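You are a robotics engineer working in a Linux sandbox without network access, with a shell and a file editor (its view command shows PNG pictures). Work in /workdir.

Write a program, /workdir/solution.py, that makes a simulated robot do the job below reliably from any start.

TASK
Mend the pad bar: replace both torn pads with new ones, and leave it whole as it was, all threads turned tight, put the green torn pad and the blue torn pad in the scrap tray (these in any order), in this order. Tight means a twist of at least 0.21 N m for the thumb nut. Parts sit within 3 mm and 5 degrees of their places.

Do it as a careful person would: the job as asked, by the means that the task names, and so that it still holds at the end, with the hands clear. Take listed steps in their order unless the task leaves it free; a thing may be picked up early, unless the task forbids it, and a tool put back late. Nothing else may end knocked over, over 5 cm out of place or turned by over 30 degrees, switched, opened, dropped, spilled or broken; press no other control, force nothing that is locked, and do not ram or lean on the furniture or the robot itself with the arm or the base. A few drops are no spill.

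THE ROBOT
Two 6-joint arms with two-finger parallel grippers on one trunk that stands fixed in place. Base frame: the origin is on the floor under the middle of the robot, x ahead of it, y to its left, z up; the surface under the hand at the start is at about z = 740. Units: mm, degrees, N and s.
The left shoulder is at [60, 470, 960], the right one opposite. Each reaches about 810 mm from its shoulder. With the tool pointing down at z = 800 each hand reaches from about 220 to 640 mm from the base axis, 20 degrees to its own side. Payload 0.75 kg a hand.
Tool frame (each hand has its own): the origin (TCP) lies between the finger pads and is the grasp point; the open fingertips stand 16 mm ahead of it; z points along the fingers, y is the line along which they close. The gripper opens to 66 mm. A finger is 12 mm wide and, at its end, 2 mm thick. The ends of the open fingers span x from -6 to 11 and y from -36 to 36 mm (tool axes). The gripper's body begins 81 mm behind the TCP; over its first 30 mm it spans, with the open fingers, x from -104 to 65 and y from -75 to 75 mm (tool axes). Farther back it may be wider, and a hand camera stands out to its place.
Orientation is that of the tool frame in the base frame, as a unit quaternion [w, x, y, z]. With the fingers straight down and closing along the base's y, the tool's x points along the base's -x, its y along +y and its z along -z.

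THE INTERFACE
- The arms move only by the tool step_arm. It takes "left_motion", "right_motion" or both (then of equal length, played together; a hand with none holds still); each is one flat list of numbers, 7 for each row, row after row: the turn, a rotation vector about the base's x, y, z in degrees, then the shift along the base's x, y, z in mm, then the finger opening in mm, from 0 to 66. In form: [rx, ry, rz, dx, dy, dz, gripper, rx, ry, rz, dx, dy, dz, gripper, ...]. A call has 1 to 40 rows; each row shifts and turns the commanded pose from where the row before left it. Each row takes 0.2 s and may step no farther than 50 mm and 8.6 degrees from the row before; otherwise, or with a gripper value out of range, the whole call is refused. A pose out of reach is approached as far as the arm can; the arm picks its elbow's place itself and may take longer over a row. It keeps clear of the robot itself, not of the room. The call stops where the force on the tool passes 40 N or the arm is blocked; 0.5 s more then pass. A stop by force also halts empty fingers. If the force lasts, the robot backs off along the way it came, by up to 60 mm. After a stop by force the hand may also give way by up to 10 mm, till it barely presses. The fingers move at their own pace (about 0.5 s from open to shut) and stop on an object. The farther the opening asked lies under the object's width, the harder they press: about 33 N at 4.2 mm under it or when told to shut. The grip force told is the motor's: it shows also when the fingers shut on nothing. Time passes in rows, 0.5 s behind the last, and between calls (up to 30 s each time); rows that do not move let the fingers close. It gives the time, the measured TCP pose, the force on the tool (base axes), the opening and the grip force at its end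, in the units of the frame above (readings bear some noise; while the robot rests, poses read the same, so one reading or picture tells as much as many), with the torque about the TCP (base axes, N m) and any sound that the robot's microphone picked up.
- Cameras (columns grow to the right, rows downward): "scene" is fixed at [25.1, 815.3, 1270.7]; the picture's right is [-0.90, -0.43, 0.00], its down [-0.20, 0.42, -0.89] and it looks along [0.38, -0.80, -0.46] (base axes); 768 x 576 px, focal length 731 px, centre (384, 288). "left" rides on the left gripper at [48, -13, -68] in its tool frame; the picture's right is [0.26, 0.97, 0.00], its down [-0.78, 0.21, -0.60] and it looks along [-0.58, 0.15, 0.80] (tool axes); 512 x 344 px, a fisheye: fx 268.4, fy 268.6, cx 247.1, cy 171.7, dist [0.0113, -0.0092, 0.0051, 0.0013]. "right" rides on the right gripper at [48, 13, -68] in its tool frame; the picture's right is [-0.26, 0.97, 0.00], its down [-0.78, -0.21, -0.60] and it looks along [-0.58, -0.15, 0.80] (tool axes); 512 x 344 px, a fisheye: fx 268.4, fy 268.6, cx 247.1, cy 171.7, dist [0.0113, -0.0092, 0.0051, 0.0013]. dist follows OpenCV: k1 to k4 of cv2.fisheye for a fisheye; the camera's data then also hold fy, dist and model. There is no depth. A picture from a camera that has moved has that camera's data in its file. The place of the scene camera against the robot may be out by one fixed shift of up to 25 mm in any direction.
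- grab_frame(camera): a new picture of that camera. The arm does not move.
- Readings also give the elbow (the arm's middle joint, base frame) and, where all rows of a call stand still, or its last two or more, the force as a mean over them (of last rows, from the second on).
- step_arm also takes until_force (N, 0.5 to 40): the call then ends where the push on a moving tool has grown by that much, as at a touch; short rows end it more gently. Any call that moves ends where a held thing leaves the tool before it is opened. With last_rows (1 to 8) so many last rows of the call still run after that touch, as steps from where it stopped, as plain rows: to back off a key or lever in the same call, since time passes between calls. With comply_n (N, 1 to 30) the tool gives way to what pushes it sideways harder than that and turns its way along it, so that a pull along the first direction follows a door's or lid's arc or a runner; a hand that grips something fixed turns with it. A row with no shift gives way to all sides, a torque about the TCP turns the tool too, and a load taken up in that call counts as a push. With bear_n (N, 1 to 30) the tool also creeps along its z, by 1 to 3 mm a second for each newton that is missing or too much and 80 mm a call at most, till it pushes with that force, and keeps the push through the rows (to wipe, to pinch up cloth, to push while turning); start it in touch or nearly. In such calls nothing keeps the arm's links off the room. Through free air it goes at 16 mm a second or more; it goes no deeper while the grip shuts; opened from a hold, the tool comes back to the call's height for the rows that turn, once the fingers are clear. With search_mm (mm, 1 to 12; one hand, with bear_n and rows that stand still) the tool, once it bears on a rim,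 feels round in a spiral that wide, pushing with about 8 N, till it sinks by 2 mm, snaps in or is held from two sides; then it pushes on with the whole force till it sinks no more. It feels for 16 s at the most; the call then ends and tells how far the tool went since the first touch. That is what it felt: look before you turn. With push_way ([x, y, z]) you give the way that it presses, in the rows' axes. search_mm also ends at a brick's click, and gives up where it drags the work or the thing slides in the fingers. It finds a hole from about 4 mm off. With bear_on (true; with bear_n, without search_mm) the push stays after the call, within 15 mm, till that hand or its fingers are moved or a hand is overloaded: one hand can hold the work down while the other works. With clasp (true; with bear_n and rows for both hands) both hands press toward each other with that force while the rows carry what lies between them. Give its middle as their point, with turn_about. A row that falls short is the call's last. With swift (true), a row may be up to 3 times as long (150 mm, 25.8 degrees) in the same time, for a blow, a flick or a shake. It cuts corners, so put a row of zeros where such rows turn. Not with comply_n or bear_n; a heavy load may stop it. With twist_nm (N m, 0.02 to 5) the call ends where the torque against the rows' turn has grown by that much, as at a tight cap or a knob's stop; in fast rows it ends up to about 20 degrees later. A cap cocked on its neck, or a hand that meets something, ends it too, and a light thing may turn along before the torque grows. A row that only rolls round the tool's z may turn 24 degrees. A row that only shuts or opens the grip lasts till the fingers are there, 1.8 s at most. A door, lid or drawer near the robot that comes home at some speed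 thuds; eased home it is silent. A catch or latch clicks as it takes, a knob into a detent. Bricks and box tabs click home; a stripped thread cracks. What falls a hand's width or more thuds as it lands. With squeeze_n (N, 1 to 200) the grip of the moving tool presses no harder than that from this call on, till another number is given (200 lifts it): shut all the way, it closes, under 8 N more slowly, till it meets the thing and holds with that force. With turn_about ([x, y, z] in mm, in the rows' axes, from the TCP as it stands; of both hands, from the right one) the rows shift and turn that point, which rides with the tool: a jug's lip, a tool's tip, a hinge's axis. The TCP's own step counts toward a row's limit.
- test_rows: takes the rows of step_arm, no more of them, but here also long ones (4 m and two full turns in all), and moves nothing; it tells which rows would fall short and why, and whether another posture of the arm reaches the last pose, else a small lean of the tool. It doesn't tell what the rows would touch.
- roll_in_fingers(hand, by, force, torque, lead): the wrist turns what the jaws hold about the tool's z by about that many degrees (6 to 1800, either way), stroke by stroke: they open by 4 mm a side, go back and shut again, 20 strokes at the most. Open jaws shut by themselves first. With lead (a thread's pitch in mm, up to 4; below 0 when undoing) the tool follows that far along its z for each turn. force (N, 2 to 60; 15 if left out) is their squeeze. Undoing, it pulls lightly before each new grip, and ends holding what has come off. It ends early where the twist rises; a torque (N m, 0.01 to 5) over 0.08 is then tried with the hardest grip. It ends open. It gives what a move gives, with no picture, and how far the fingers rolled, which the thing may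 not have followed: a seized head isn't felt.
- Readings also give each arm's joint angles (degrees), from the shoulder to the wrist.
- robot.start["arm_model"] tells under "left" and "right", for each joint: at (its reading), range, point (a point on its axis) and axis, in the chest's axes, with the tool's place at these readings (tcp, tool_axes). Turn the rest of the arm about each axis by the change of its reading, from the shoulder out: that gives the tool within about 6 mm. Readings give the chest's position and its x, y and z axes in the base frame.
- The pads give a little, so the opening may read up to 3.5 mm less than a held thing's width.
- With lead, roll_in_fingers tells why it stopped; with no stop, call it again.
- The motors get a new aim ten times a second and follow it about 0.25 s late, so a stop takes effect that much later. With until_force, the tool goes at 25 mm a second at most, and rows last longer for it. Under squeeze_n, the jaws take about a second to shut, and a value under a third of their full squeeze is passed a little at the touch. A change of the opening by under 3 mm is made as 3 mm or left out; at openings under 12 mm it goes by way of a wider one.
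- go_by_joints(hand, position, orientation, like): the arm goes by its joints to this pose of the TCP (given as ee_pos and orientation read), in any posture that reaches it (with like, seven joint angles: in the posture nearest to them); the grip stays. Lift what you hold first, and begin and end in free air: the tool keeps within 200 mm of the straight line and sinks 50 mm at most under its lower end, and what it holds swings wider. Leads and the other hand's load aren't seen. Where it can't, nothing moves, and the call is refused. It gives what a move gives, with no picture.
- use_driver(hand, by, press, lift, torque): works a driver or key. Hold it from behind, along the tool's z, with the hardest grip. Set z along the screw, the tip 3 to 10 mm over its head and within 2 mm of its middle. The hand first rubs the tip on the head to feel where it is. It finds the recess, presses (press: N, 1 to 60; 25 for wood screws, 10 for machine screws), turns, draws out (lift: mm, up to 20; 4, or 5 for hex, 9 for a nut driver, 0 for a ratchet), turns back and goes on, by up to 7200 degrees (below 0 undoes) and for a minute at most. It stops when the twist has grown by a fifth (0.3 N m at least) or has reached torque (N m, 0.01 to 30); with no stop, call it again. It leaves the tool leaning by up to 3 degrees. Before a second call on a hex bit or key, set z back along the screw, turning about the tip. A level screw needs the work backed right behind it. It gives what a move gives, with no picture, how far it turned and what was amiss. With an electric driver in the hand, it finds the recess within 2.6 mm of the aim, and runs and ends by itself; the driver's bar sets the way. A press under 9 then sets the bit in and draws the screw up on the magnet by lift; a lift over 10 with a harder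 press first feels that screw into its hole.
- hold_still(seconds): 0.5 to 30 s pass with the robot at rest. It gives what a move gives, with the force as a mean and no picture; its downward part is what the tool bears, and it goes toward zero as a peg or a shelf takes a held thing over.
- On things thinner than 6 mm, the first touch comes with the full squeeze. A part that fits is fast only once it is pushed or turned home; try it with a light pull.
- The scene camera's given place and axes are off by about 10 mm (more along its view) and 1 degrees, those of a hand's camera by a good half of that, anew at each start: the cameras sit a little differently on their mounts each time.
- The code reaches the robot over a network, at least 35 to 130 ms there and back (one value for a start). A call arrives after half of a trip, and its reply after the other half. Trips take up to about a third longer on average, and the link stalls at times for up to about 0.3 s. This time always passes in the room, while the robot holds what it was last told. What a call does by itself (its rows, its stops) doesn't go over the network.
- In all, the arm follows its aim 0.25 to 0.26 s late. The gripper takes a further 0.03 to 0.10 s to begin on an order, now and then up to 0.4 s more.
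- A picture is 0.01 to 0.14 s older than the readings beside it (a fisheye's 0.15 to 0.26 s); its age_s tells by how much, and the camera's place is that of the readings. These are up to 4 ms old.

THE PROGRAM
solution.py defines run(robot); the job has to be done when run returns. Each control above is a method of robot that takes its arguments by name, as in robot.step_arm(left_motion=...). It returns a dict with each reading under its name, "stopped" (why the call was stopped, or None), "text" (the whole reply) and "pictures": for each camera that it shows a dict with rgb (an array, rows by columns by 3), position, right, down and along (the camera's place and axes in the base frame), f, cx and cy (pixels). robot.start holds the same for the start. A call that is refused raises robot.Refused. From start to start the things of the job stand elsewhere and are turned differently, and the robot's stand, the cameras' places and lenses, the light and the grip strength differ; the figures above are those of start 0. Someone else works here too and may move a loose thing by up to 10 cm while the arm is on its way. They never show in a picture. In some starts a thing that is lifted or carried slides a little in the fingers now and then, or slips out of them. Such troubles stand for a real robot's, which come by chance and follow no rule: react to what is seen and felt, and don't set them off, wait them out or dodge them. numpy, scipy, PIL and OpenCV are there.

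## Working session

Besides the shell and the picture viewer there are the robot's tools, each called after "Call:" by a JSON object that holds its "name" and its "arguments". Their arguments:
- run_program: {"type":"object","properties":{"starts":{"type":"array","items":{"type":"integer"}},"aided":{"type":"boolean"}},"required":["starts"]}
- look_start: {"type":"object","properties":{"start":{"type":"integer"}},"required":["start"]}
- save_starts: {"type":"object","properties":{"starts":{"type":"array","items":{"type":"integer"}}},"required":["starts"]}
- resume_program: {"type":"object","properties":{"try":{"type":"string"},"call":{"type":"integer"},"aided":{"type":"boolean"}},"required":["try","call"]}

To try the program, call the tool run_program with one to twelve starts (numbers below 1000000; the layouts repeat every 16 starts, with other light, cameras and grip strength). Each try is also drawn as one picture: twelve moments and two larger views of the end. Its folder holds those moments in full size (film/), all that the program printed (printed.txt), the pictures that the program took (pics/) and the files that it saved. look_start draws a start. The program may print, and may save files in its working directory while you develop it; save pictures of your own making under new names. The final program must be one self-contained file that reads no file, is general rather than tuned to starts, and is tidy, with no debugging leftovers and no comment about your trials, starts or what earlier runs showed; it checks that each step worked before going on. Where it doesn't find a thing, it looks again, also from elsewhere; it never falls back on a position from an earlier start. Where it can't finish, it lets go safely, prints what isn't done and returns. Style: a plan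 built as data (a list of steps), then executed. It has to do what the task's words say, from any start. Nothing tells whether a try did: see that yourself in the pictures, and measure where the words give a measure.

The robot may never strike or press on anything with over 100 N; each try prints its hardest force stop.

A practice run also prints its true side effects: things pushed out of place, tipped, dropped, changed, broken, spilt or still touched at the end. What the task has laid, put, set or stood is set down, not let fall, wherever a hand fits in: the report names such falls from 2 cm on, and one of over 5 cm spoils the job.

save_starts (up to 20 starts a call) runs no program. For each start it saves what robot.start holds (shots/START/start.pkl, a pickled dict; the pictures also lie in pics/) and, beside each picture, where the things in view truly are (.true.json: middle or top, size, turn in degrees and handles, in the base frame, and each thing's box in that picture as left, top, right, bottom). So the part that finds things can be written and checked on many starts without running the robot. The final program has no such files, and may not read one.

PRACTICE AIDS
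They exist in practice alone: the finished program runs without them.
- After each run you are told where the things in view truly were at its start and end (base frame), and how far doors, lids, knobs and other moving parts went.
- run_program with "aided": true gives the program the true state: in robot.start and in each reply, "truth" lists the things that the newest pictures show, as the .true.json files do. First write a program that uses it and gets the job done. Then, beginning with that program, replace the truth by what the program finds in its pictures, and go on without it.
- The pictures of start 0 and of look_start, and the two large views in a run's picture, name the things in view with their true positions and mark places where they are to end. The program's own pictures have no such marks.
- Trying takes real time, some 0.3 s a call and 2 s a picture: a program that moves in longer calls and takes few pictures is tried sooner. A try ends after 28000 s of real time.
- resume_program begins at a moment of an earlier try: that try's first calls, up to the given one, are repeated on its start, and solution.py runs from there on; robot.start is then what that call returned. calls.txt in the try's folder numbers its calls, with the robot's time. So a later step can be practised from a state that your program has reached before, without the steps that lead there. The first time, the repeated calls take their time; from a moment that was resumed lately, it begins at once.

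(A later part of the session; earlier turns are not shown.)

View /tmp/h0.png

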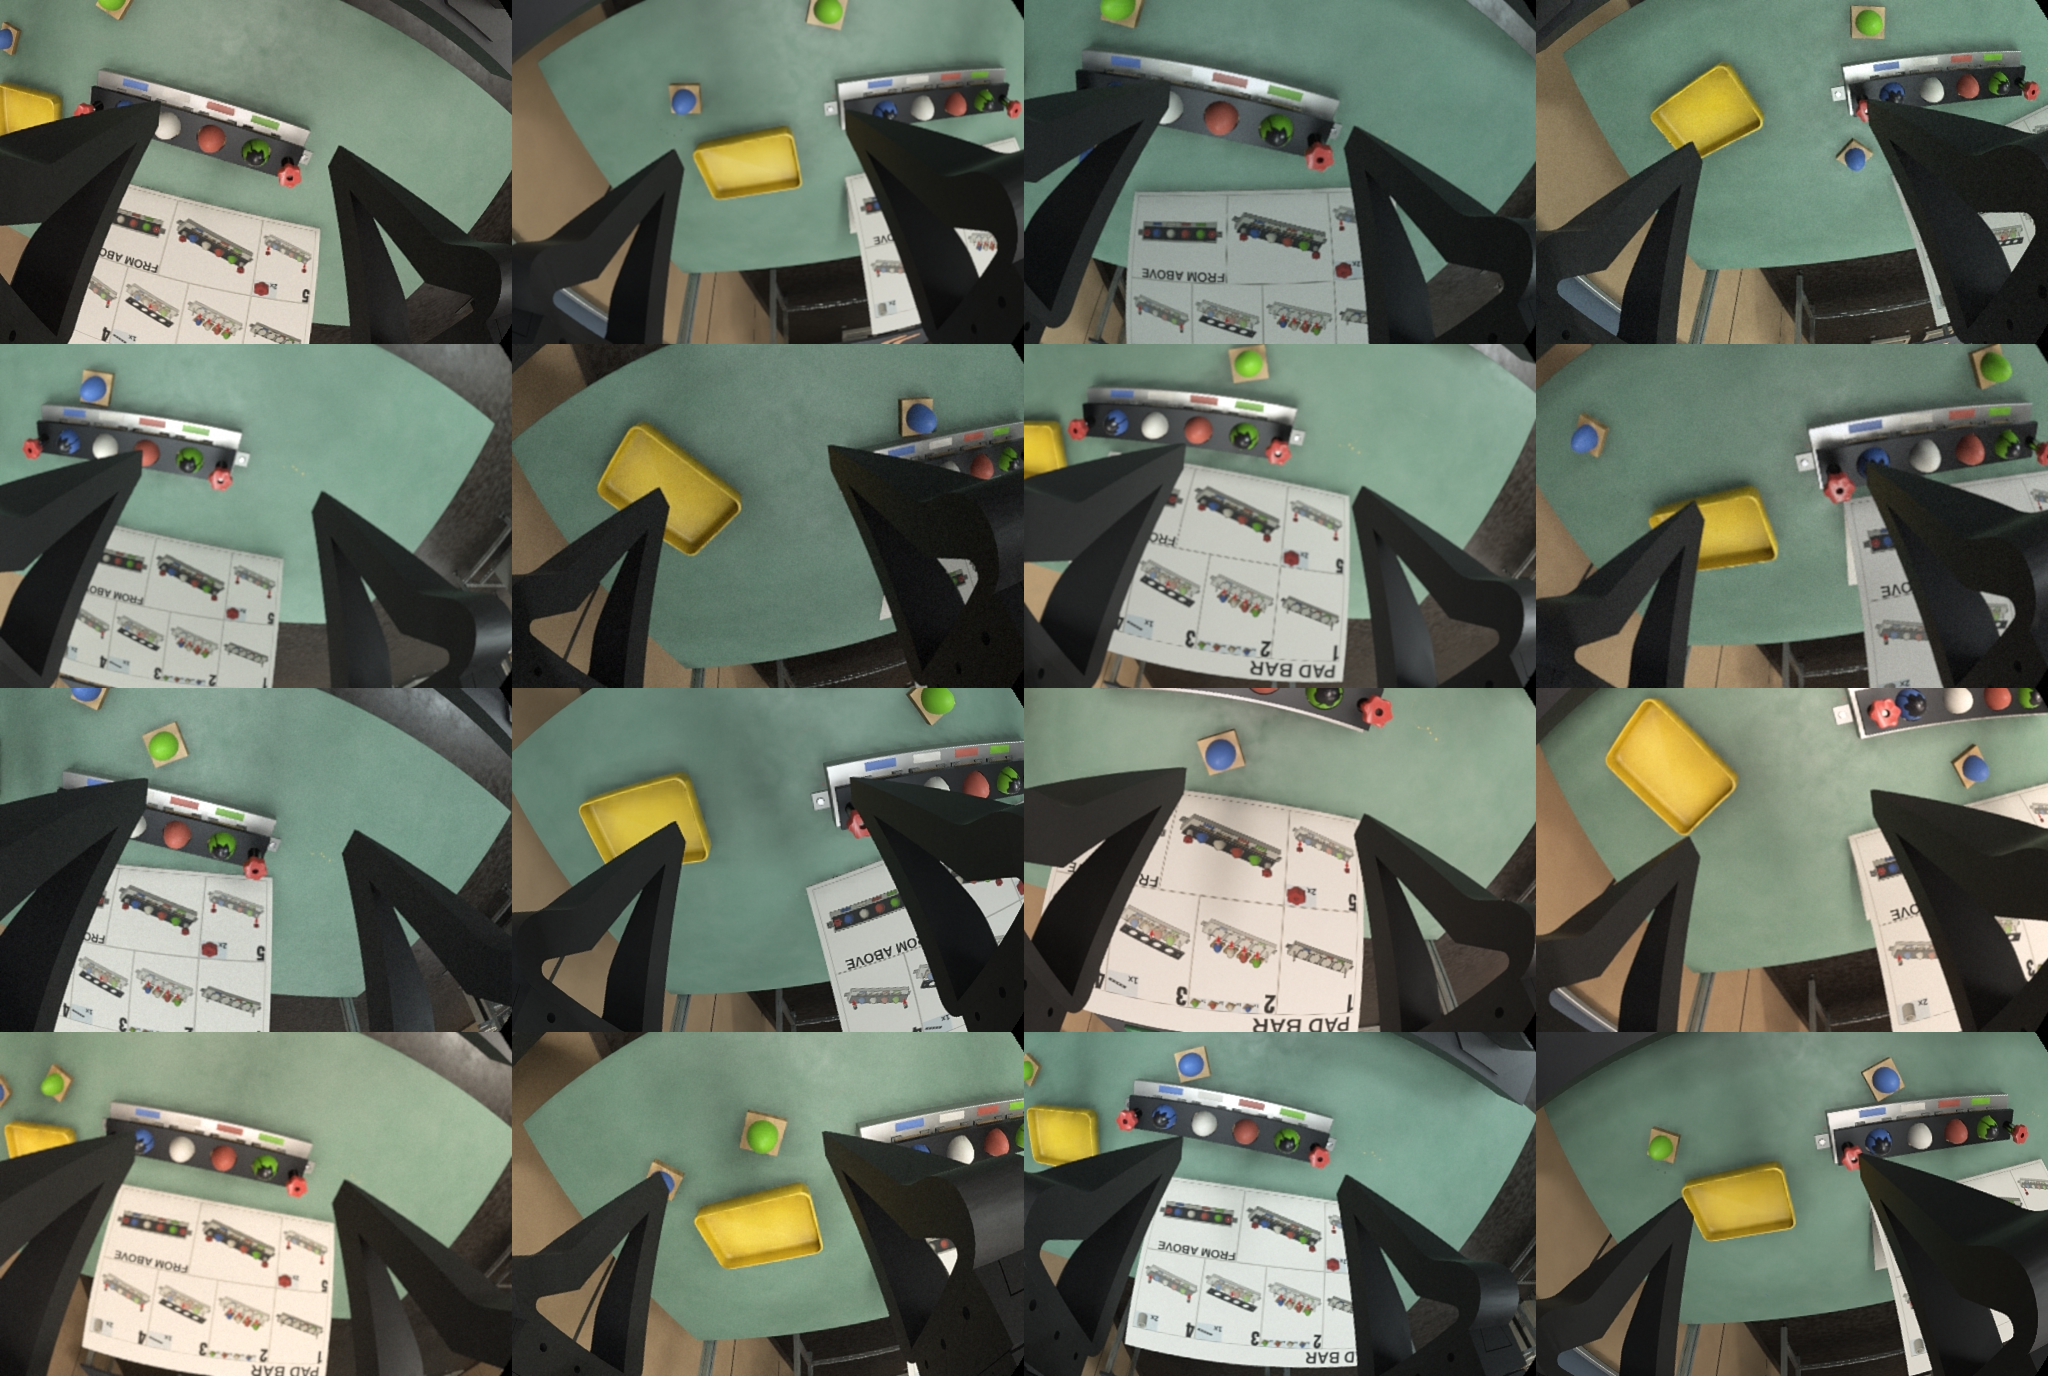

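View /tmp/z.png

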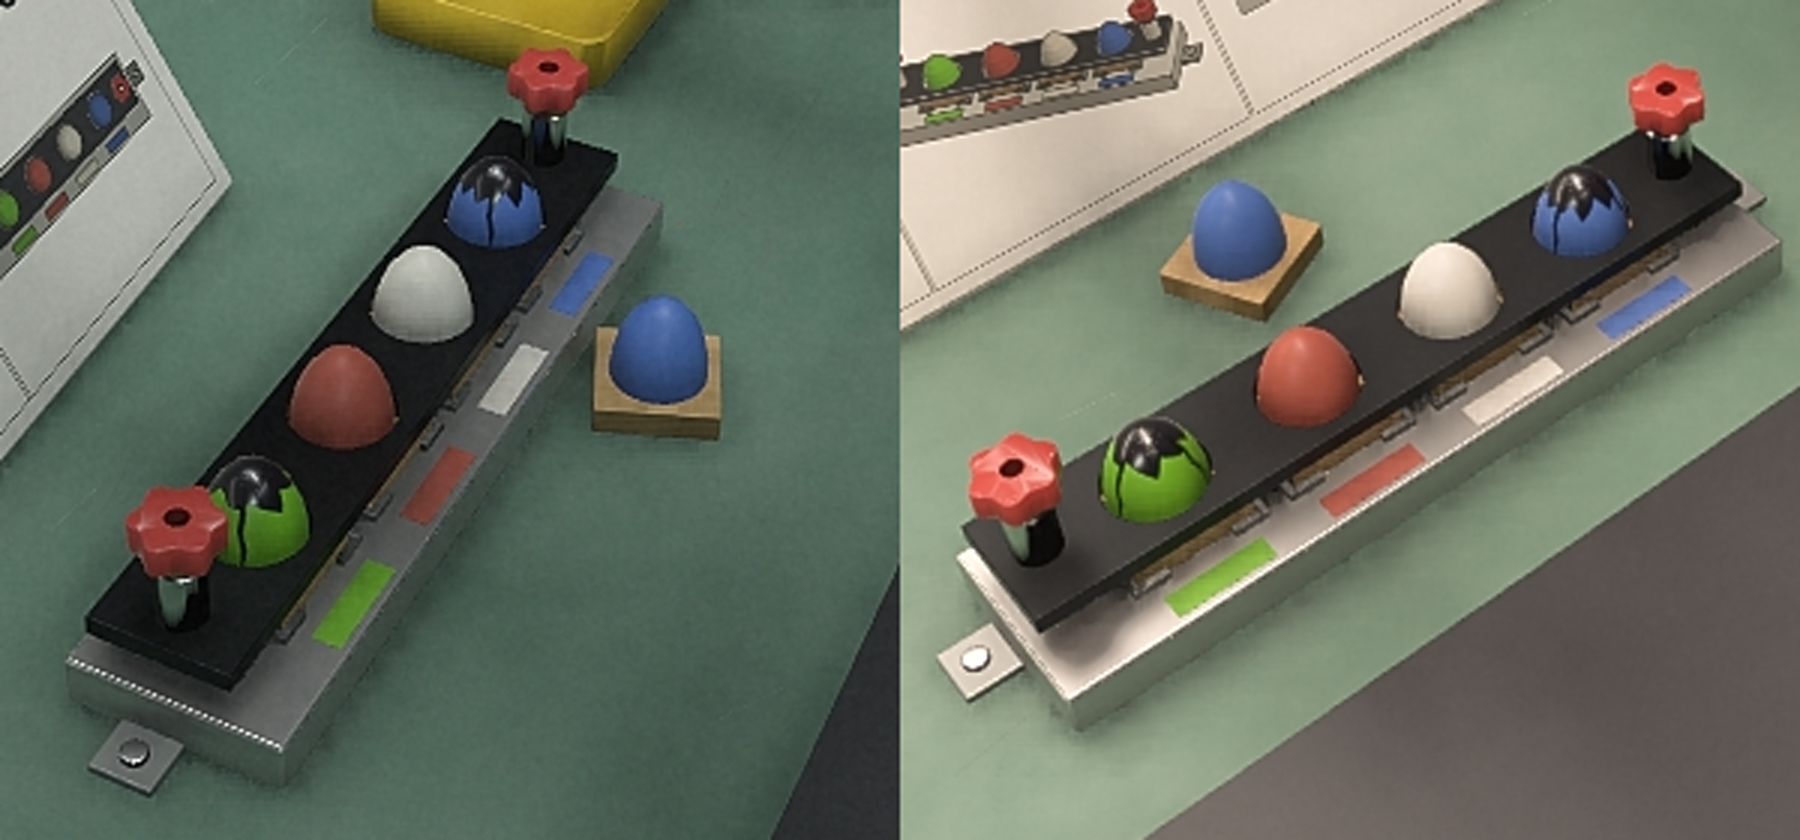

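```bash
cd /workdir; python3 -c "
import json,pickle,numpy as np
for i in range(16):
    s=pickle.load(open(f'shots/{i}/start.pkl','rb')); m=s['arm_model']
    th=json.load(open(f'shots/{i}/pics/000_scene.true.json'))['things']
    pl=[t for t in th if t['name']=='clamp plate'][0]['centre']
    out=[]
    for dy in (142,96,0,-96,-142):
        p=np.array([pl[0],pl[1]+dy])
        out.append('%d/%d'%tuple(np.linalg.norm(p-np.array(m[h]['point'][1][:2])) for h in ('left','right')))
    pads=[t['centre'] for t in th if (t['name']=='silicone pad' and t['centre'][2]<770) or (t['name']=='scrap tray' and 'centre' in t)]
    P=np.array(m['left']['point'])
    print(i,m['left']['point'][1],m['right']['point'][1],pl[:2],out,['%d/%d'%tuple(np.linalg.norm(np.array(p[:2])-np.array(m[h]['point'][1][:2])) for h in ('left','right')) for p in pads], np.linalg.norm(P[3]-P[1]).round(1),np.linalg.norm(P[5]-P[3]).round(1),np.linalg.norm(m['left']['tcp']-P[5]).round(1))
"

```

```text
0 [60.0, 470.0, 0.0] [60.0, -470.0, 0.0] [435.0, 200.0] ['396/894', '413/852', '462/767', '524/685', '557/647'] ['483/555', '727/414', '746/567'] 305.8 300.0 199.7
1 [60.0, 470.0, 0.0] [60.0, -470.0, 0.0] [485.0, 200.0] ['443/916', '459/876', '503/793', '560/714', '591/677'] ['633/803', '481/698', '765/449'] 305.8 300.0 199.7
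2 [60.0, 470.0, 0.0] [60.0, -470.0, 0.0] [485.0, 50.0] ['507/786', '534/748', '597/671', '668/600', '704/568'] ['535/599', '608/464', '917/407'] 305.9 300.0 199.7
3 [60.0, 470.0, 0.0] [60.0, -470.0, 0.0] [485.0, 200.0] ['443/916', '459/876', '503/793', '560/714', '591/677'] ['652/532', '799/447', '777/607'] 305.8 300.0 199.7
4 [60.0, 470.0, 0.0] [60.0, -470.0, 0.0] [435.0, 50.0] ['466/760', '495/721', '563/641', '637/566', '675/532'] ['597/487', '764/610', '887/380'] 305.9 300.0 199.8
5 [60.0, 470.0, 0.0] [60.0, -470.0, 0.0] [435.0, 100.0] ['438/804', '464/764', '526/682', '598/604', '634/569'] ['398/711', '855/278', '827/512'] 305.9 300.0 199.7
6 [60.0, 470.0, 0.0] [60.0, -470.0, 0.0] [335.0, 150.0] ['327/810', '354/766', '421/678', '498/591', '537/551'] ['594/407', '494/728', '776/338'] 305.8 300.0 199.7
7 [60.0, 470.0, 0.0] [60.0, -470.0, 0.0] [385.0, 150.0] ['370/828', '394/786', '456/700', '527/616', '564/578'] ['784/337', '460/600', '758/497'] 305.9 300.0 199.7
8 [60.0, 470.0, 0.0] [60.0, -470.0, 0.0] [535.0, 200.0] ['491/940', '505/901', '546/821', '599/745', '628/710'] ['445/736', '737/531'] 305.9 300.0 199.7
9 [60.0, 470.0, 0.0] [60.0, -470.0, 0.0] [385.0, 50.0] ['427/737', '458/696', '531/613', '609/534', '649/498'] ['662/388', '715/593', '845/445'] 305.8 300.0 199.8
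10 [60.0, 470.0, 0.0] [60.0, -470.0, 0.0] [535.0, 150.0] ['507/897', '525/859', '572/781', '631/707', '662/673'] ['685/539', '815/472'] 305.8 300.0 199.7
11 [60.0, 470.0, 0.0] [60.0, -470.0, 0.0] [385.0, 100.0] ['397/782', '425/741', '492/656', '568/574', '606/537'] ['582/471', '798/256', '801/469'] 305.9 300.0 199.7
12 [60.0, 470.0, 0.0] [60.0, -470.0, 0.0] [385.0, 200.0] ['349/874', '368/832', '422/744', '489/659', '524/620'] ['443/576', '644/470', '716/528'] 305.8 300.0 199.7
13 [60.0, 470.0, 0.0] [60.0, -470.0, 0.0] [485.0, 100.0] ['482/829', '505/790', '563/711', '630/636', '665/603'] ['816/619', '537/585', '886/410'] 305.9 300.0 199.8
14 [60.0, 470.0, 0.0] [60.0, -470.0, 0.0] [435.0, 100.0] ['438/804', '464/764', '526/682', '598/604', '634/569'] ['513/524', '791/371', '827/512'] 305.9 299.9 199.7
15 [60.0, 470.0, 0.0] [60.0, -470.0, 0.0] [385.0, 100.0] ['397/782', '425/741', '492/656', '568/574', '606/537'] ['600/418', '415/645', '801/469'] 305.9 300.0 199.7
```

Call:
{"name": "look_start", "arguments": {"start": 10}}

```text
t: 0.0
left_ee_pos: [323.4, 143.4, 1057.4]
left_orientation: [-0.007, 0.002, 1.0, 0.009]
left_force: [0.5, 0.7, -0.6]
left_moment: [-0.04, 0.0, -0.01]
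left_width: 65.9
left_finger_force: 0.0
left_joint angles: [51.1, 12.8, 0.0, 73.8, 0.1, 94.7, 50.8]
left_elbow: [137.9, 373.0, 1238.9]
right_ee_pos: [280.1, -69.9, 1049.3]
right_orientation: [-0.005, -0.002, 1.0, -0.01]
right_force: [0.0, -0.2, 0.0]
right_moment: [0.02, 0.02, 0.0]
right_width: 65.9
right_finger_force: 0.0
right_joint angles: [61.2, 20.9, 0.0, 63.3, 0.0, 97.1, 60.9]
right_elbow: [138.1, -327.0, 1219.0]
chest position: [-0.1, -0.0, 960.1]
chest axes: [[1.0, -0.0002, 0.0], [0.0002, 1.0, 0.0], [0.0, 0.0, 1.0]]
pictures: runs/002_start10/pics/000_scene.png, runs/002_start10/pics/000_right.png, runs/002_start10/pics/000_left.png
```

```bash
cd /workdir; mkdir -p dev; cat > solution.py <<'EOF'
import numpy as np, pickle, time
from scipy.spatial.transform import Rotation as Rot
def Rq(q): return Rot.from_quat([q[1],q[2],q[3],q[0]]).as_matrix()
DOWN=np.diag([-1.,1,-1])
def run(robot):
    log=[]
    r=robot.start
    print([a for a in dir(robot) if not a.startswith('_')])
    th=r['truth']; print(type(th), th if not isinstance(th,list) else th[:2])
    h='left'
    cmd=[np.array(r[h+'_ee_pos']),Rq(r[h+'_orientation'])]
    def go(p,R,g=66,pic=True,**k):
        nonlocal r
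        p=np.array(p,float)
        d=p-cmd[0]; rv=Rot.from_matrix(R@cmd[1].T).as_rotvec(degrees=True)
        n=int(max(1,np.ceil(np.linalg.norm(d)/25),np.ceil(np.linalg.norm(rv)/8)))
        t0=time.time()
        r=robot.step_arm(**{h+'_motion':(list(rv/n)+list(d/n)+[g])*n},**k)
        cmd[0]=p;cmd[1]=R
        e=np.array(r[h+'_ee_pos'])-p
        print('t',r['t'],'goal',p,'err',e.round(1),Rot.from_matrix(Rq(r[h+'_orientation'])@R.T).as_rotvec(degrees=True).round(1),'F',r[h+'_force'],r[h+'_moment'],r['stopped'],list(r['pictures']),round(time.time()-t0,2))
        if pic:
            f=robot.grab_frame(camera=h)
            log.append((r,f))
    Rz=lambda a: Rot.from_euler('z',a,degrees=True).as_matrix()
    Ry=lambda a: Rot.from_euler('y',a,degrees=True).as_matrix()
    go([330,200,960],DOWN)
    print(r['text']); print(log[-1][1].keys(), log[-1][1]['text'])
    go([385,200,900],DOWN)
    go([385,200,850],DOWN)
    go([385,342,900],DOWN)
    go([385,342,850],DOWN)
    for d in ([1,0,0],[1,0,0],[1,0,0],[1,0,0],[-1,0,0],[-1,0,0],[-1,0,0],[-1,0,0],[-1,0,0],[-1,0,0],[0,2,0],[0,2,0],[0,2,0],[0,-2,0],[0,-2,0],[0,-2,0],[0,0,2],[0,0,2],[0,0,2],[0,0,2],[0,0,-2],[0,0,-2],[0,0,-2],[0,0,-2],[0,0,0],[0,0,0]):
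        go(cmd[0]+d,DOWN,pic=False)
    go([385,342,870],DOWN,g=0)
    go([385,342,870],DOWN,g=30)
    go([385,342,870],Rz(-90)@DOWN)
    go([385,342,870],Rz(45)@DOWN)
    go([300,260,830],Ry(-30)@DOWN)
    go([330,300,930],DOWN)
    go([480,300,950],Ry(-20)@DOWN)
    go([480,230,980],Ry(-20)@DOWN)
    go([330,200,960],DOWN)
    pickle.dump(log,open('log.pkl','wb'))
EOF
```

```text
(no output)
```

Call:
{"name": "run_program", "arguments": {"starts": [12], "aided": true}}

```text
start 12: the program ran to its end; ended at 49 s after 54 calls; force stops 0; side effects: none; picture: runs/003_start12/film.png
truly, at the start (base frame, mm): silicone pad middle [255.0, 72.0, 763.0], turned -86.0 degrees; silicone pad middle [385.0, 232.0, 783.0], turned -90.0 degrees; silicone pad middle [385.0, 168.0, 783.0], turned -90.0 degrees; silicone pad middle [354.0, -103.0, 763.0], turned -65.0 degrees; clamp plate middle [385.0, 200.0, 776.0], turned -90.0 degrees; steel spacer middle [385.0, 342.0, 792.0], turned -90.0 degrees; steel spacer middle [385.0, 58.0, 792.0], turned -90.0 degrees; thumb nut middle [385.0, 342.0, 813.0], turned -90.0 degrees; thumb nut middle [385.0, 58.0, 813.0], turned -90.0 degrees; torn pad middle [385.0, 296.0, 783.0], turned -90.0 degrees; torn pad middle [385.0, 104.0, 783.0], turned -90.0 degrees; scrap tray top [460.0, -125.0, 744.0], turned -90.0 degrees; pad bar leaflet middle [654.0, 307.0, 873.0], turned -74.0 degrees; scrap tray middle [460.0, -125.0, 755.0], turned -90.0 degrees
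truly, at the end (base frame, mm): silicone pad middle [255.0, 72.0, 763.0], turned -86.0 degrees; silicone pad middle [385.0, 232.0, 783.0], turned -90.0 degrees; silicone pad middle [385.0, 168.0, 783.0], turned -90.0 degrees; silicone pad middle [354.0, -103.0, 763.0], turned -65.0 degrees; clamp plate middle [385.0, 200.0, 776.0], turned -90.0 degrees; steel spacer middle [385.0, 342.0, 792.0], turned -90.0 degrees; steel spacer middle [385.0, 58.0, 792.0], turned -90.0 degrees; thumb nut middle [385.0, 342.0, 813.0], turned -90.0 degrees; thumb nut middle [385.0, 58.0, 813.0], turned -90.0 degrees; torn pad middle [385.0, 296.0, 783.0], turned -90.0 degrees; torn pad middle [385.0, 104.0, 783.0], turned -90.0 degrees; scrap tray top [460.0, -125.0, 744.0], turned -90.0 degrees; pad bar leaflet middle [654.0, 307.0, 873.0], turned -74.0 degrees; scrap tray middle [460.0, -125.0, 755.0], turned -90.0 degrees
[383. 344. 850.] err [-3.1  4.1 -2.5] [0.3 0.5 0. ] F [5.2, -0.4, -4.5] [-0.04, -0.08, -0.1] None [] 0.44
t 21.5 goal [383. 342. 850.] err [-3.6  4.5 -2.4] [ 0.3  0.5 -0.1] F [-0.1, 1.6, -2.7] [0.01, -0.04, -0.15] None [] 0.42
t 22.3 goal [383. 342. 852.] err [-5.2  4.8 -4.1] [ 0.5  0.8 -0.1] F [1.3, 2.2, -4.8] [-0.02, -0.13, -0.15] None [] 0.44
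t 23.1 goal [383. 342. 854.] err [-5.7  4.9 -5.8] [ 0.5  1.  -0.1] F [0.0, 0.2, -7.3] [-0.05, -0.09, -0.14] None [] 0.75
t 23.9 goal [383. 342. 856.] err [-6.   4.8 -6. ] [ 0.6  1.1 -0.1] F [-0.8, 1.1, -7.5] [-0.07, -0.11, -0.11] None [] 0.4
t 24.7 goal [383. 342. 858.] err [-6.2  5.  -6.2] [ 0.6  1.1 -0.1] F [-0.7, 0.8, -6.0] [-0.06, -0.11, -0.09] None [] 0.39
t 25.5 goal [383. 342. 856.] err [-4.4  4.3 -3.7] [ 0.5  0.7 -0.1] F [3.1, -1.0, -3.2] [0.04, 0.1, -0.07] None [] 0.45
t 26.3 goal [383. 342. 854.] err [-3.2  3.7 -1.7] [ 0.3  0.3 -0.1] F [2.8, -0.4, -1.1] [0.06, 0.13, -0.04] None [] 0.35
t 27.1 goal [383. 342. 852.] err [-2.2  3.2  0.5] [ 0.1  0.  -0.1] F [0.7, 0.9, 0.9] [0.03, 0.12, -0.04] None [] 0.34
t 27.9 goal [383. 342. 850.] err [-1.3  2.8  2.4] [ 0.  -0.3 -0.1] F [-1.0, 0.6, 3.8] [0.04, 0.15, -0.08] None [] 0.39
t 28.7 goal [383. 342. 850.] err [-1.4  2.8  2.3] [ 0.  -0.3 -0.1] F [-1.0, 1.8, 1.7] [0.04, 0.12, -0.07] None [] 0.56
t 29.5 goal [383. 342. 850.] err [-1.4  2.8  2.2] [ 0.  -0.3 -0.1] F [-1.0, 0.9, 3.5] [0.01, 0.1, -0.06] None [] 0.35
t 30.3 goal [385. 342. 870.] err [-5.5  3.8 -6.5] [ 0.6  1.3 -0.1] F [-0.2, 0.1, -5.8] [-0.07, -0.06, -0.05] None [] 0.41
t 31.4 goal [385. 342. 870.] err [-5.5  3.2 -5.4] [ 0.5  1.3 -0.1] F [-2.0, -1.2, -4.7] [0.04, -0.07, 0.07] None [] 0.51
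t 34.5 goal [385. 342. 870.] err [-4.4  2.4 -1.6] [-0.3  1.8  0.5] F [-5.2, 1.1, -2.2] [-0.11, -0.11, 0.17] None [] 1.48
t 38.6 goal [385. 342. 870.] err [-3.1  2.7 -2.8] [ 1.   0.5 -0.4] F [0.3, -0.1, -0.3] [0.05, 0.01, -0.15] None [] 1.7
t 40.7 goal [300. 260. 830.] err [1.8 1.4 3.7] [-0.3 -0.7  0.3] F [1.6, -1.1, 4.6] [0.1, 0.0, 0.0] None [] 0.95
t 42.6 goal [330. 300. 930.] err [-1.7  2.7 -1.3] [ 0.5  0.  -0.1] F [-7.3, 2.9, -0.9] [0.06, -0.05, 0.1] None [] 0.89
t 44.8 goal [480. 300. 950.] err [-6.1  2.1 -4.4] [ 0.1  0.9 -0.1] F [-9.2, 4.4, -1.1] [-0.01, 0.2, 0.07] None [] 0.95
t 46.3 goal [480. 230. 980.] err [-2.3  5.3 -2.6] [ 0.2  0.7 -0.1] F [-9.1, 7.0, -2.4] [-0.08, 0.0, -0.09] None [] 0.73
t 48.4 goal [330. 200. 960.] err [ 3.6  2.1 -3.8] [ 1.  -0.1 -0.5] F [8.0, -7.7, -0.1] [-0.03, -0.16, -0.15] None [] 0.98
```

```bash
cd /workdir; ls runs/003_start12 runs/003_start12/pics | head -40; head -c 5200 runs/003_start12/printed.txt; head -5 runs/003_start12/calls.txt; python3 -c "
import pickle,cv2,numpy as np
L=pickle.load(open('runs/003_start12/log.pkl','rb'))
ims=[f['pictures']['left']['rgb'][...,::-1] for r,f in L]
print(len(ims))
ims+= [np.zeros_like(ims[0])]*(15-len(ims))
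cv2.imwrite('/tmp/a.png',np.vstack([np.hstack(ims[3*k:3*k+3]) for k in range(5)]))
"
```

```text
runs/003_start12:
calls.txt
film
film.png
log.pkl
pics
printed.txt
solution.py

runs/003_start12/pics:
000_left.json
000_left.png
000_right.json
000_right.png
000_scene.json
000_scene.png
002_left.json
002_left.png
004_left.json
004_left.png
006_left.json
006_left.png
009_left.json
009_left.png
011_left.json
011_left.png
043_left.json
043_left.png
045_left.json
045_left.png
048_left.json
048_left.png
050_left.json
050_left.png
053_left.json
053_left.png
055_left.json
055_left.png
057_left.json
057_left.png
['Refused', 'start']
<class 'list'> [{'name': 'silicone pad', 'centre': [255.0, 72.0, 763.0], 'size': [48.0, 48.0, 46.0], 'yaw': -86.0, 'tilt': 0, 'foot_top_z': [740.0, 786.0]}, {'name': 'silicone pad', 'centre': [385.0, 232.0, 783.0], 'size': [48.0, 48.0, 46.0], 'yaw': -90.0, 'tilt': 0, 'foot_top_z': [760.0, 806.0]}]
t 2.4 goal [330. 200. 960.] err [0.  4.5 2.7] [ 0.5 -0.2  0. ] F [-3.2, 3.3, 1.2] [0.01, 0.1, -0.12] None [] 1.5
t: 2.4
left_ee_pos: [330.0, 204.5, 962.7]
left_orientation: [0.002, 0.0, 1.0, 0.004]
left_force: [-3.2, 3.3, 1.2]
left_moment: [0.01, 0.1, -0.12]
left_width: 66.1
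left_finger_force: 0.0
left_joint angles: [44.7, 6.4, 0.0, 100.9, -0.4, 72.9, 44.8]
left_elbow: [126.1, 405.1, 1250.9]
right_ee_pos: [285.5, -34.9, 1061.5]
right_orientation: [-0.006, -0.004, 1.0, -0.01]
right_force: [-1.7, -1.3, -0.3]
right_moment: [-0.07, -0.02, 0.03]
right_width: 66.1
right_finger_force: 0.1
right_joint angles: [62.5, 30.6, 0.0, 45.3, 0.2, 105.5, 62.0]
right_elbow: [154.0, -289.0, 1188.0]
left joints allow a turn about the tool's z of: [220.0, -130.0]
chest position: [0.0, 0.2, 960.1]
chest axes: [[1.0, 0.0, 0.0], [0.0, 1.0, 0.0], [0.0, 0.0, 1.0]]
dict_keys(['stopped', 'text', 'taken', 'truth', 'pictures']) taken
t 3.9 goal [385. 200. 900.] err [-4.9  2.4  0.8] [0.7 0.2 0.5] F [-8.6, 5.1, 0.0] [0.02, 0.12, 0.13] None [] 0.92
t 5.0 goal [385. 200. 850.] err [-0.2 -1.   5.8] [ 0.1 -0.5  0.2] F [1.7, -0.8, 3.3] [0.0, 0.14, 0.06] None [] 0.75
t 7.1 goal [385. 342. 900.] err [-2.3  0.6 -1.8] [0.3 0.1 0.1] F [8.0, -4.0, -2.9] [0.05, -0.12, 0.07] None [] 0.97
t 8.2 goal [385. 342. 850.] err [-0.7 -0.5  7.7] [-0.1 -0.6 -0.1] F [1.0, -1.3, 3.9] [0.09, 0.1, 0.07] None [] 0.59
t 9.1 goal [386. 342. 850.] err [-1.9 -0.5  6. ] [-0.1 -0.5 -0.1] F [-0.9, -0.6, 2.6] [0.07, 0.1, 0.08] None [] 0.45
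t 9.9 goal [387. 342. 850.] err [-2.9  0.2  3.4] [ 0.1 -0.3  0. ] F [-2.9, 0.3, 3.5] [0.09, 0.12, 0.15] None [] 0.4
t 10.9 goal [388. 342. 850.] err [-3.9  1.   2.6] [ 0.1 -0.2  0. ] F [-4.2, 1.8, 3.0] [0.05, 0.1, 0.1] None [] 0.47
t 11.7 goal [389. 342. 850.] err [-5.   1.2  1.5] [0.2 0.  0. ] F [-8.4, 1.9, 0.4] [0.01, -0.06, 0.08] None [] 0.61
t 12.5 goal [388. 342. 850.] err [-3.8  1.2  1.5] [0.2 0.  0. ] F [-5.7, 1.9, 0.9] [0.0, 0.03, 0.13] None [] 0.36
t 13.3 goal [387. 342. 850.] err [-2.7  1.2  1.5] [0.2 0.  0. ] F [-2.6, -0.3, 1.4] [0.09, 0.07, 0.1] None [] 0.36
t 14.1 goal [386. 342. 850.] err [-1.1  1.2  1.7] [ 0.1 -0.2  0. ] F [2.1, -1.0, 1.3] [0.06, 0.13, 0.0] None [] 0.35
t 15.0 goal [385. 342. 850.] err [-0.9  1.4  0.7] [ 0.1 -0.1  0. ] F [4.4, -1.9, 0.0] [0.08, 0.11, 0.03] None [] 0.4
t 15.8 goal [384. 342. 850.] err [-0.7  1.6  0.3] [0.1 0.  0. ] F [7.0, -2.8, -0.3] [0.02, -0.08, -0.02] None [] 0.44
t 16.6 goal [383. 342. 850.] err [-0.8  2.2 -0.1] [0.2 0.1 0. ] F [7.0, -1.9, -1.8] [0.02, 0.1, -0.08] None [] 0.43
t 17.4 goal [383. 344. 850.] err [-1.2  0.3 -0.6] [0.2 0.1 0. ] F [5.3, -3.4, -1.3] [0.08, 0.14, 0.03] None [] 0.7
t 18.2 goal [383. 346. 850.] err [-1.2 -0.8 -0.9] [0.2 0.2 0. ] F [6.3, -4.8, -2.6] [-0.01, -0.01, 0.13] None [] 0.51
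t 19.0 goal [383. 348. 850.] err [-2.9 -0.1 -2.6] [0.3 0.5 0. ] F [8.0, -3.6, -3.4] [0.07, 0.1, 0.14] None [] 0.37
t 19.8 goal [383. 346. 850.] err [-3.   2.1 -2.6] [0.3 0.5 0. ] F [5.5, -3.1, -4.4] [-0.05, -0.1, 0.0] None [] 0.36
t 20.6 goal [383. 344. 850.] err [-3.1  4.1 -2.5] [0.3 0.5 0. ] F [5.2, -0.4, -4.5] [-0.04, -0.08, -0.1] None [] 0.44
t 21.5 goal [383. 342. 850.] err [-3.6  4.5 -2.4] [ 0.3  0.5 -0.1] F [-0.1, 1.6, -2.7] [0.01, -0.04, -0.15] None [] 0.42
t 22.3 goal [383. 342. 852.] err [-5.2  4.8 -4.1] [ 0.5  0.8 -0.1] F [1.3, 2.2, -4.8] [-0.02, -0.13, -0.15] None [] 0.44
t 23.1 goal [383. 342. 854.] err [-5.7  4.9 -5.8] [ 0.5  1.  -0.1] F [0.0, 0.2, -7.3] [-0.05, -0.09, -0.14] None [] 0.75
t 23.9 goal [383. 342. 856.] err [-6.   4.8 -6. ] [ 0.6  1.1 -0.1] F [-0.8, 1.1, -7.5] [-0.07, -0.11, -0.11] None [] 0.4
t 24.7 goal [383. 342. 858.] err [-6.2  5.  -6.2] [ 0.6  1.1 -0.1] F [-0.7, 0.8, -6.0] [-0.06, -0.11, -0.09] None [] 0.39
t 25.5 goal [383. 342. 856.] err [-4.4  4.3 -3.7] [ 0.5  0.7 -0.1] F [3.1, -1.0, -3.2] [0.04, 0.1, -0.07] None [] 0.45
t 26.3 goal [383. 342. 854.] err [-3.2  3.7 -1.7] [ 0.3  0.3 -0.1] F [2.8, -0.4, -1.1] [0.06, 0.13, -0.04] None [] 0.35
t 27.1 goal [383. 342. 852.] err [-2.2  3.2  0.5] [ 0.1  0.  -0.1] F [0.7, 0.9, 0.9] [0.03, 0.12, -0.04] None [] 0.34
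t 27.9 goal [383. 342. 850.] err [-1.3  2.8  2.4] [ 0.  -0.3 -0.1] F [-1.0, 0.6, 3.8] [0.04, 0.15, -0.08] None [] 0.39
t 28.7 goal [383. 342. 850.] err [-1.4  2.8  2.3] [ 0.  -0.3 -0.1] F [-1.0, 1.8, 1.7] [0.04, 0.12, -0.07] None [] 0.56
t 29.5 goal [383. 342. 850.] err [-1.4  2.8  2.2] [ 0.  -0.3 -0.1] F [-1.0, 0.9, 3.5] [0.01, 0.1, -0.06] None [] 0.35
t 30.3 goal [385. 342. 870.] err [-5.5  3.8 -6.5] [ 0.6  1.3 -0.1] F [-0.2, 0.1, -5.8] [-0.07, -0.06, -0.05] None [] 0.41
t 31.4 goal [385. 342. 870.] err [-5.5  3.2 -5.4] [ 0.5  1.3 -0.1] F [-2.0, -1.2, -4.7] [0.04, -0.07, 0.07] None [] 0.51
t 34.5 goal [385. 342. 870.] err [-4.4  2.4 -1.6] [-0.3  1.8  0.5] F [-5.2, 1.1, -2.2] [-0.11, -0.11, 0.17] None [] 1.48
t 38.6 goal [385. 342. 870.] err [-3.1  2.7 -2.8] [ 1.   0.5 -0.4] F [0.3,1 2.4 s step_arm
2 2.5 s grab_frame
3 3.9 s step_arm
4 4.0 s grab_frame
5 5.0 s step_arm
14
```

View /tmp/a.png

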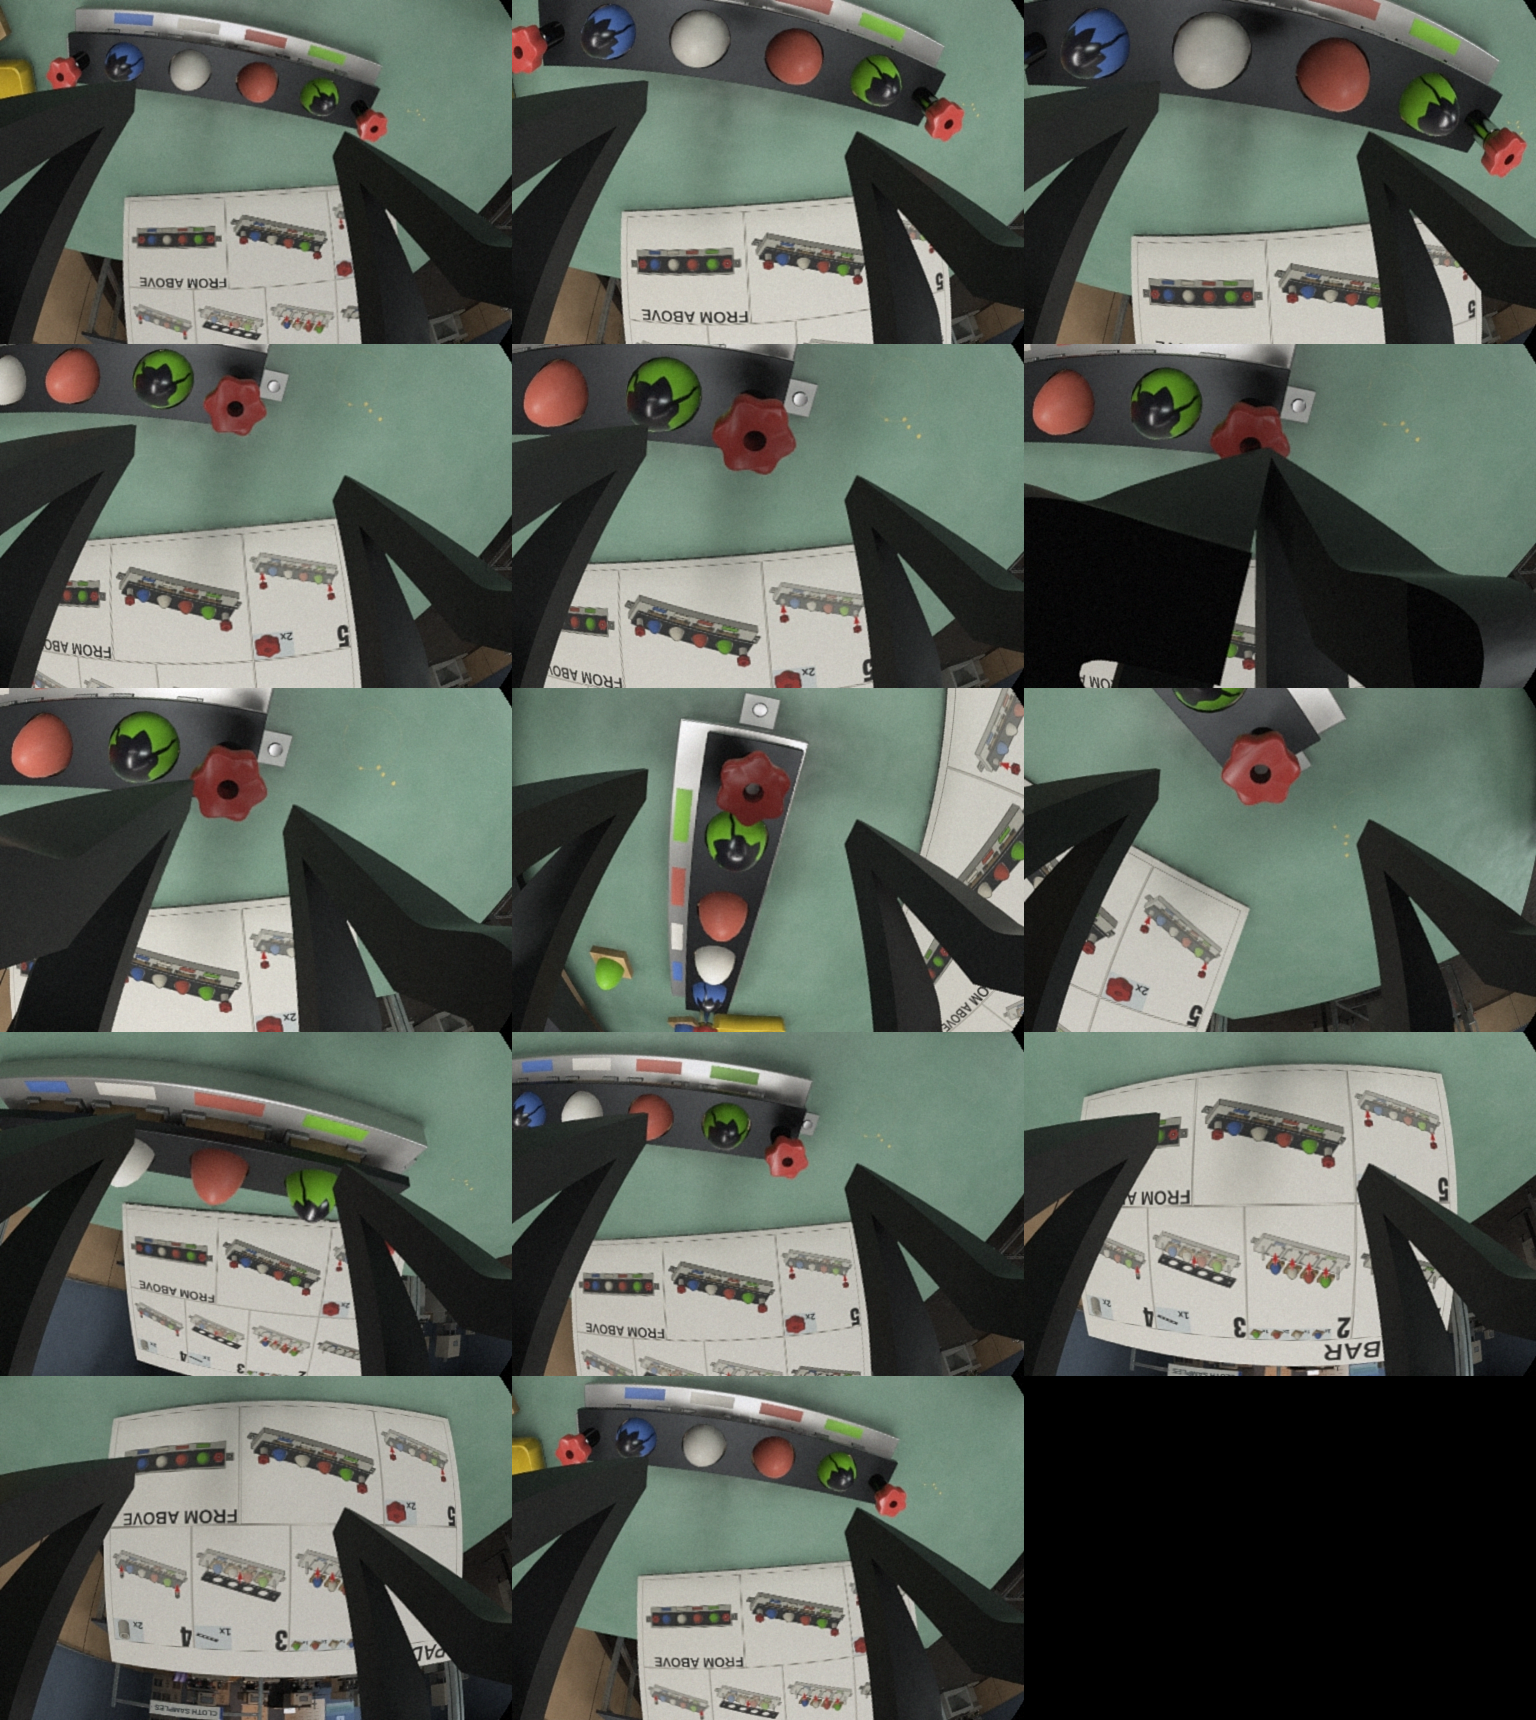

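```bash
cd /workdir; cat > dev/kin0.py <<'EOF'
import numpy as np, pickle, time
from scipy.spatial.transform import Rotation as Rot
DOWN=np.diag([-1.,1,-1])
def Rq(q): return Rot.from_quat([q[1],q[2],q[3],q[0]]).as_matrix()
def rv(v):
    v=np.radians(np.asarray(v,float)); a=np.linalg.norm(v)
    if a<1e-12: return np.eye(3)
    x,y,z=v/a; K=np.array([[0,-z,y],[z,0,-x],[-y,x,0]])
    return np.eye(3)+np.sin(a)*K+(1-np.cos(a))*K@K
def vr(R): return Rot.from_matrix(R).as_rotvec(degrees=True)
Rz=lambda a: rv([0,0,a]); Ry=lambda a: rv([0,a,0]); Rx=lambda a: rv([a,0,0])
J6=[0,1,3,4,5,6]
class Kin:
    def __init__(s,start,h):
        m=start['arm_model'][h]; o=np.array([0,0,960.])
        s.q0=np.array(m['at'])[J6]; s.rng=np.array(m['range'])[J6]
        s.pt=np.array(m['point'])[J6]+o; s.ax=np.array(m['axis'])[J6]; s.ax/=np.linalg.norm(s.ax,axis=1)[:,None]
        s.p0=np.array(m['tcp'])+o; s.R0=Rot.from_matrix(np.array(m['tool_axes']).T).as_matrix()
    def fk(s,q,jac=False):
        R=np.eye(3); t=np.zeros(3); A=[];P=[]
        for a,p,d in zip(s.ax,s.pt,q-s.q0):
            A.append(R@a);P.append(R@p+t)
            Q=rv(a*d); t=t+R@(p-Q@p); R=R@Q
        p=R@s.p0+t; R=R@s.R0
        if not jac: return p,R
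        A=np.array(A);P=np.array(P)
        return p,R,np.vstack([np.cross(A,p-P).T*np.pi/180,A.T])
    def ik(s,p,R,q):
        q=np.array(q,float); w=np.array([1,1,1,3,3,3.])
        for i in range(60):
            p1,R1,J=s.fk(q,True); e=np.r_[p-p1,vr(R@R1.T)]*w
            if np.abs(e).max()<1e-3: return q
            J=J*w[:,None]; d=np.linalg.solve(J.T@J+1e-3*np.eye(6),J.T@e)
            q=np.clip(q+d*min(1,15/np.abs(d).max()),s.rng[:,0],s.rng[:,1])
        return None
def meas(r,h): return np.array(r[h+'_ee_pos']),Rq(r[h+'_orientation']),np.array(r[h+'_joint angles'])[J6]
EOF
cat > dev/exp1.py <<'EOF'
def run(robot):
    log=[]; S=robot.start; r=S
    bar=np.array([t for t in S['truth'] if t['name']=='clamp plate'][0]['centre'])
    K={h:Kin(S,h) for h in ('left','right')}
    cmd={h:K[h].fk(K[h].q0) for h in K}; qc={h:K[h].q0.copy() for h in K}
    rng=np.random.default_rng(int(bar[0]+bar[1]))
    def go(h,p,R,g=66,pic=True,tag='',extra=0):
        nonlocal r
        p=np.array(p,float); q=K[h].ik(p,R,qc[h])
        d=p-cmd[h][0]; v=vr(R@cmd[h][1].T)
        n=int(max(1,np.ceil(np.linalg.norm(d)/30),np.ceil(np.linalg.norm(v)/8)))
        r=robot.step_arm(**{h+'_motion':(list(v/n)+list(d/n)+[g])*n+[0,0,0,0,0,0,g]*extra})
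        cmd[h]=(p,R); qc[h]=q
        if r['stopped']: print(r['text'])
        f=robot.grab_frame(camera=h)['pictures'][h] if pic else None
        log.append(dict(h=h,tag=tag,r={k:v for k,v in r.items() if k not in('truth','pictures')},cmd=(p,R),qc=q,pic=f,g=g))
    for h,sg in (('left',1),('right',-1)):
        go(h,[280,sg*430,1000],DOWN,pic=False)
    for h,sg in (('left',1),('right',-1)):
        go(h,[270,sg*430,850],Ry(15)@DOWN,pic=False)
        for g in (66,45,30,15): go(h,*cmd[h],g=g,tag='finger',extra=3)
        go(h,[280,sg*430,1000],DOWN,pic=False)
    for h,sg in (('left',1),('right',-1)):
        go(h,[bar[0]-50,sg*150,960],DOWN,pic=False)
        n=0
        while n<(22 if h=='left' else 12):
            p=bar+[rng.uniform(-90,0),rng.uniform(-150,150),0]; p[2]=rng.uniform(855,950)
            R=rv([rng.uniform(-15,15),rng.uniform(-15,20),0])@Rz(rng.uniform(-60,60))@DOWN
            q=K[h].ik(p,R,qc[h])
            if q is None or q[2]<20: continue
            go(h,p,R,tag='rand',extra=1); n+=1
        p=np.array([bar[0]-20,bar[1]+sg*100,870.])
        if K[h].ik(p,DOWN,qc[h]) is not None:
            go(h,p,DOWN,pic=False); q0=qc[h].copy()
            for k,a in enumerate([1,2,1.5,1,.5,0,-.5,-1,-1.5,-2,-1.5,-1,-.5,0,.5,1,1.5,2]):
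                go(h,*K[h].fk(q0+a*np.array([.8,.8,1,1,1,1])*[1,1,1,1,-1,1]),tag='hyst',pic=(h=='left' and k%2==1),extra=2)
        go(h,[bar[0]-50,sg*150,960],DOWN,pic=False)
        go(h,[280,sg*430,1000],DOWN,pic=False)
    pickle.dump(dict(start={k:v for k,v in S.items() if k!='pictures'},log=log,bar=bar),open('log.pkl','wb'))
EOF
cat dev/kin0.py dev/exp1.py > solution.py
```

```text
(no output)
```

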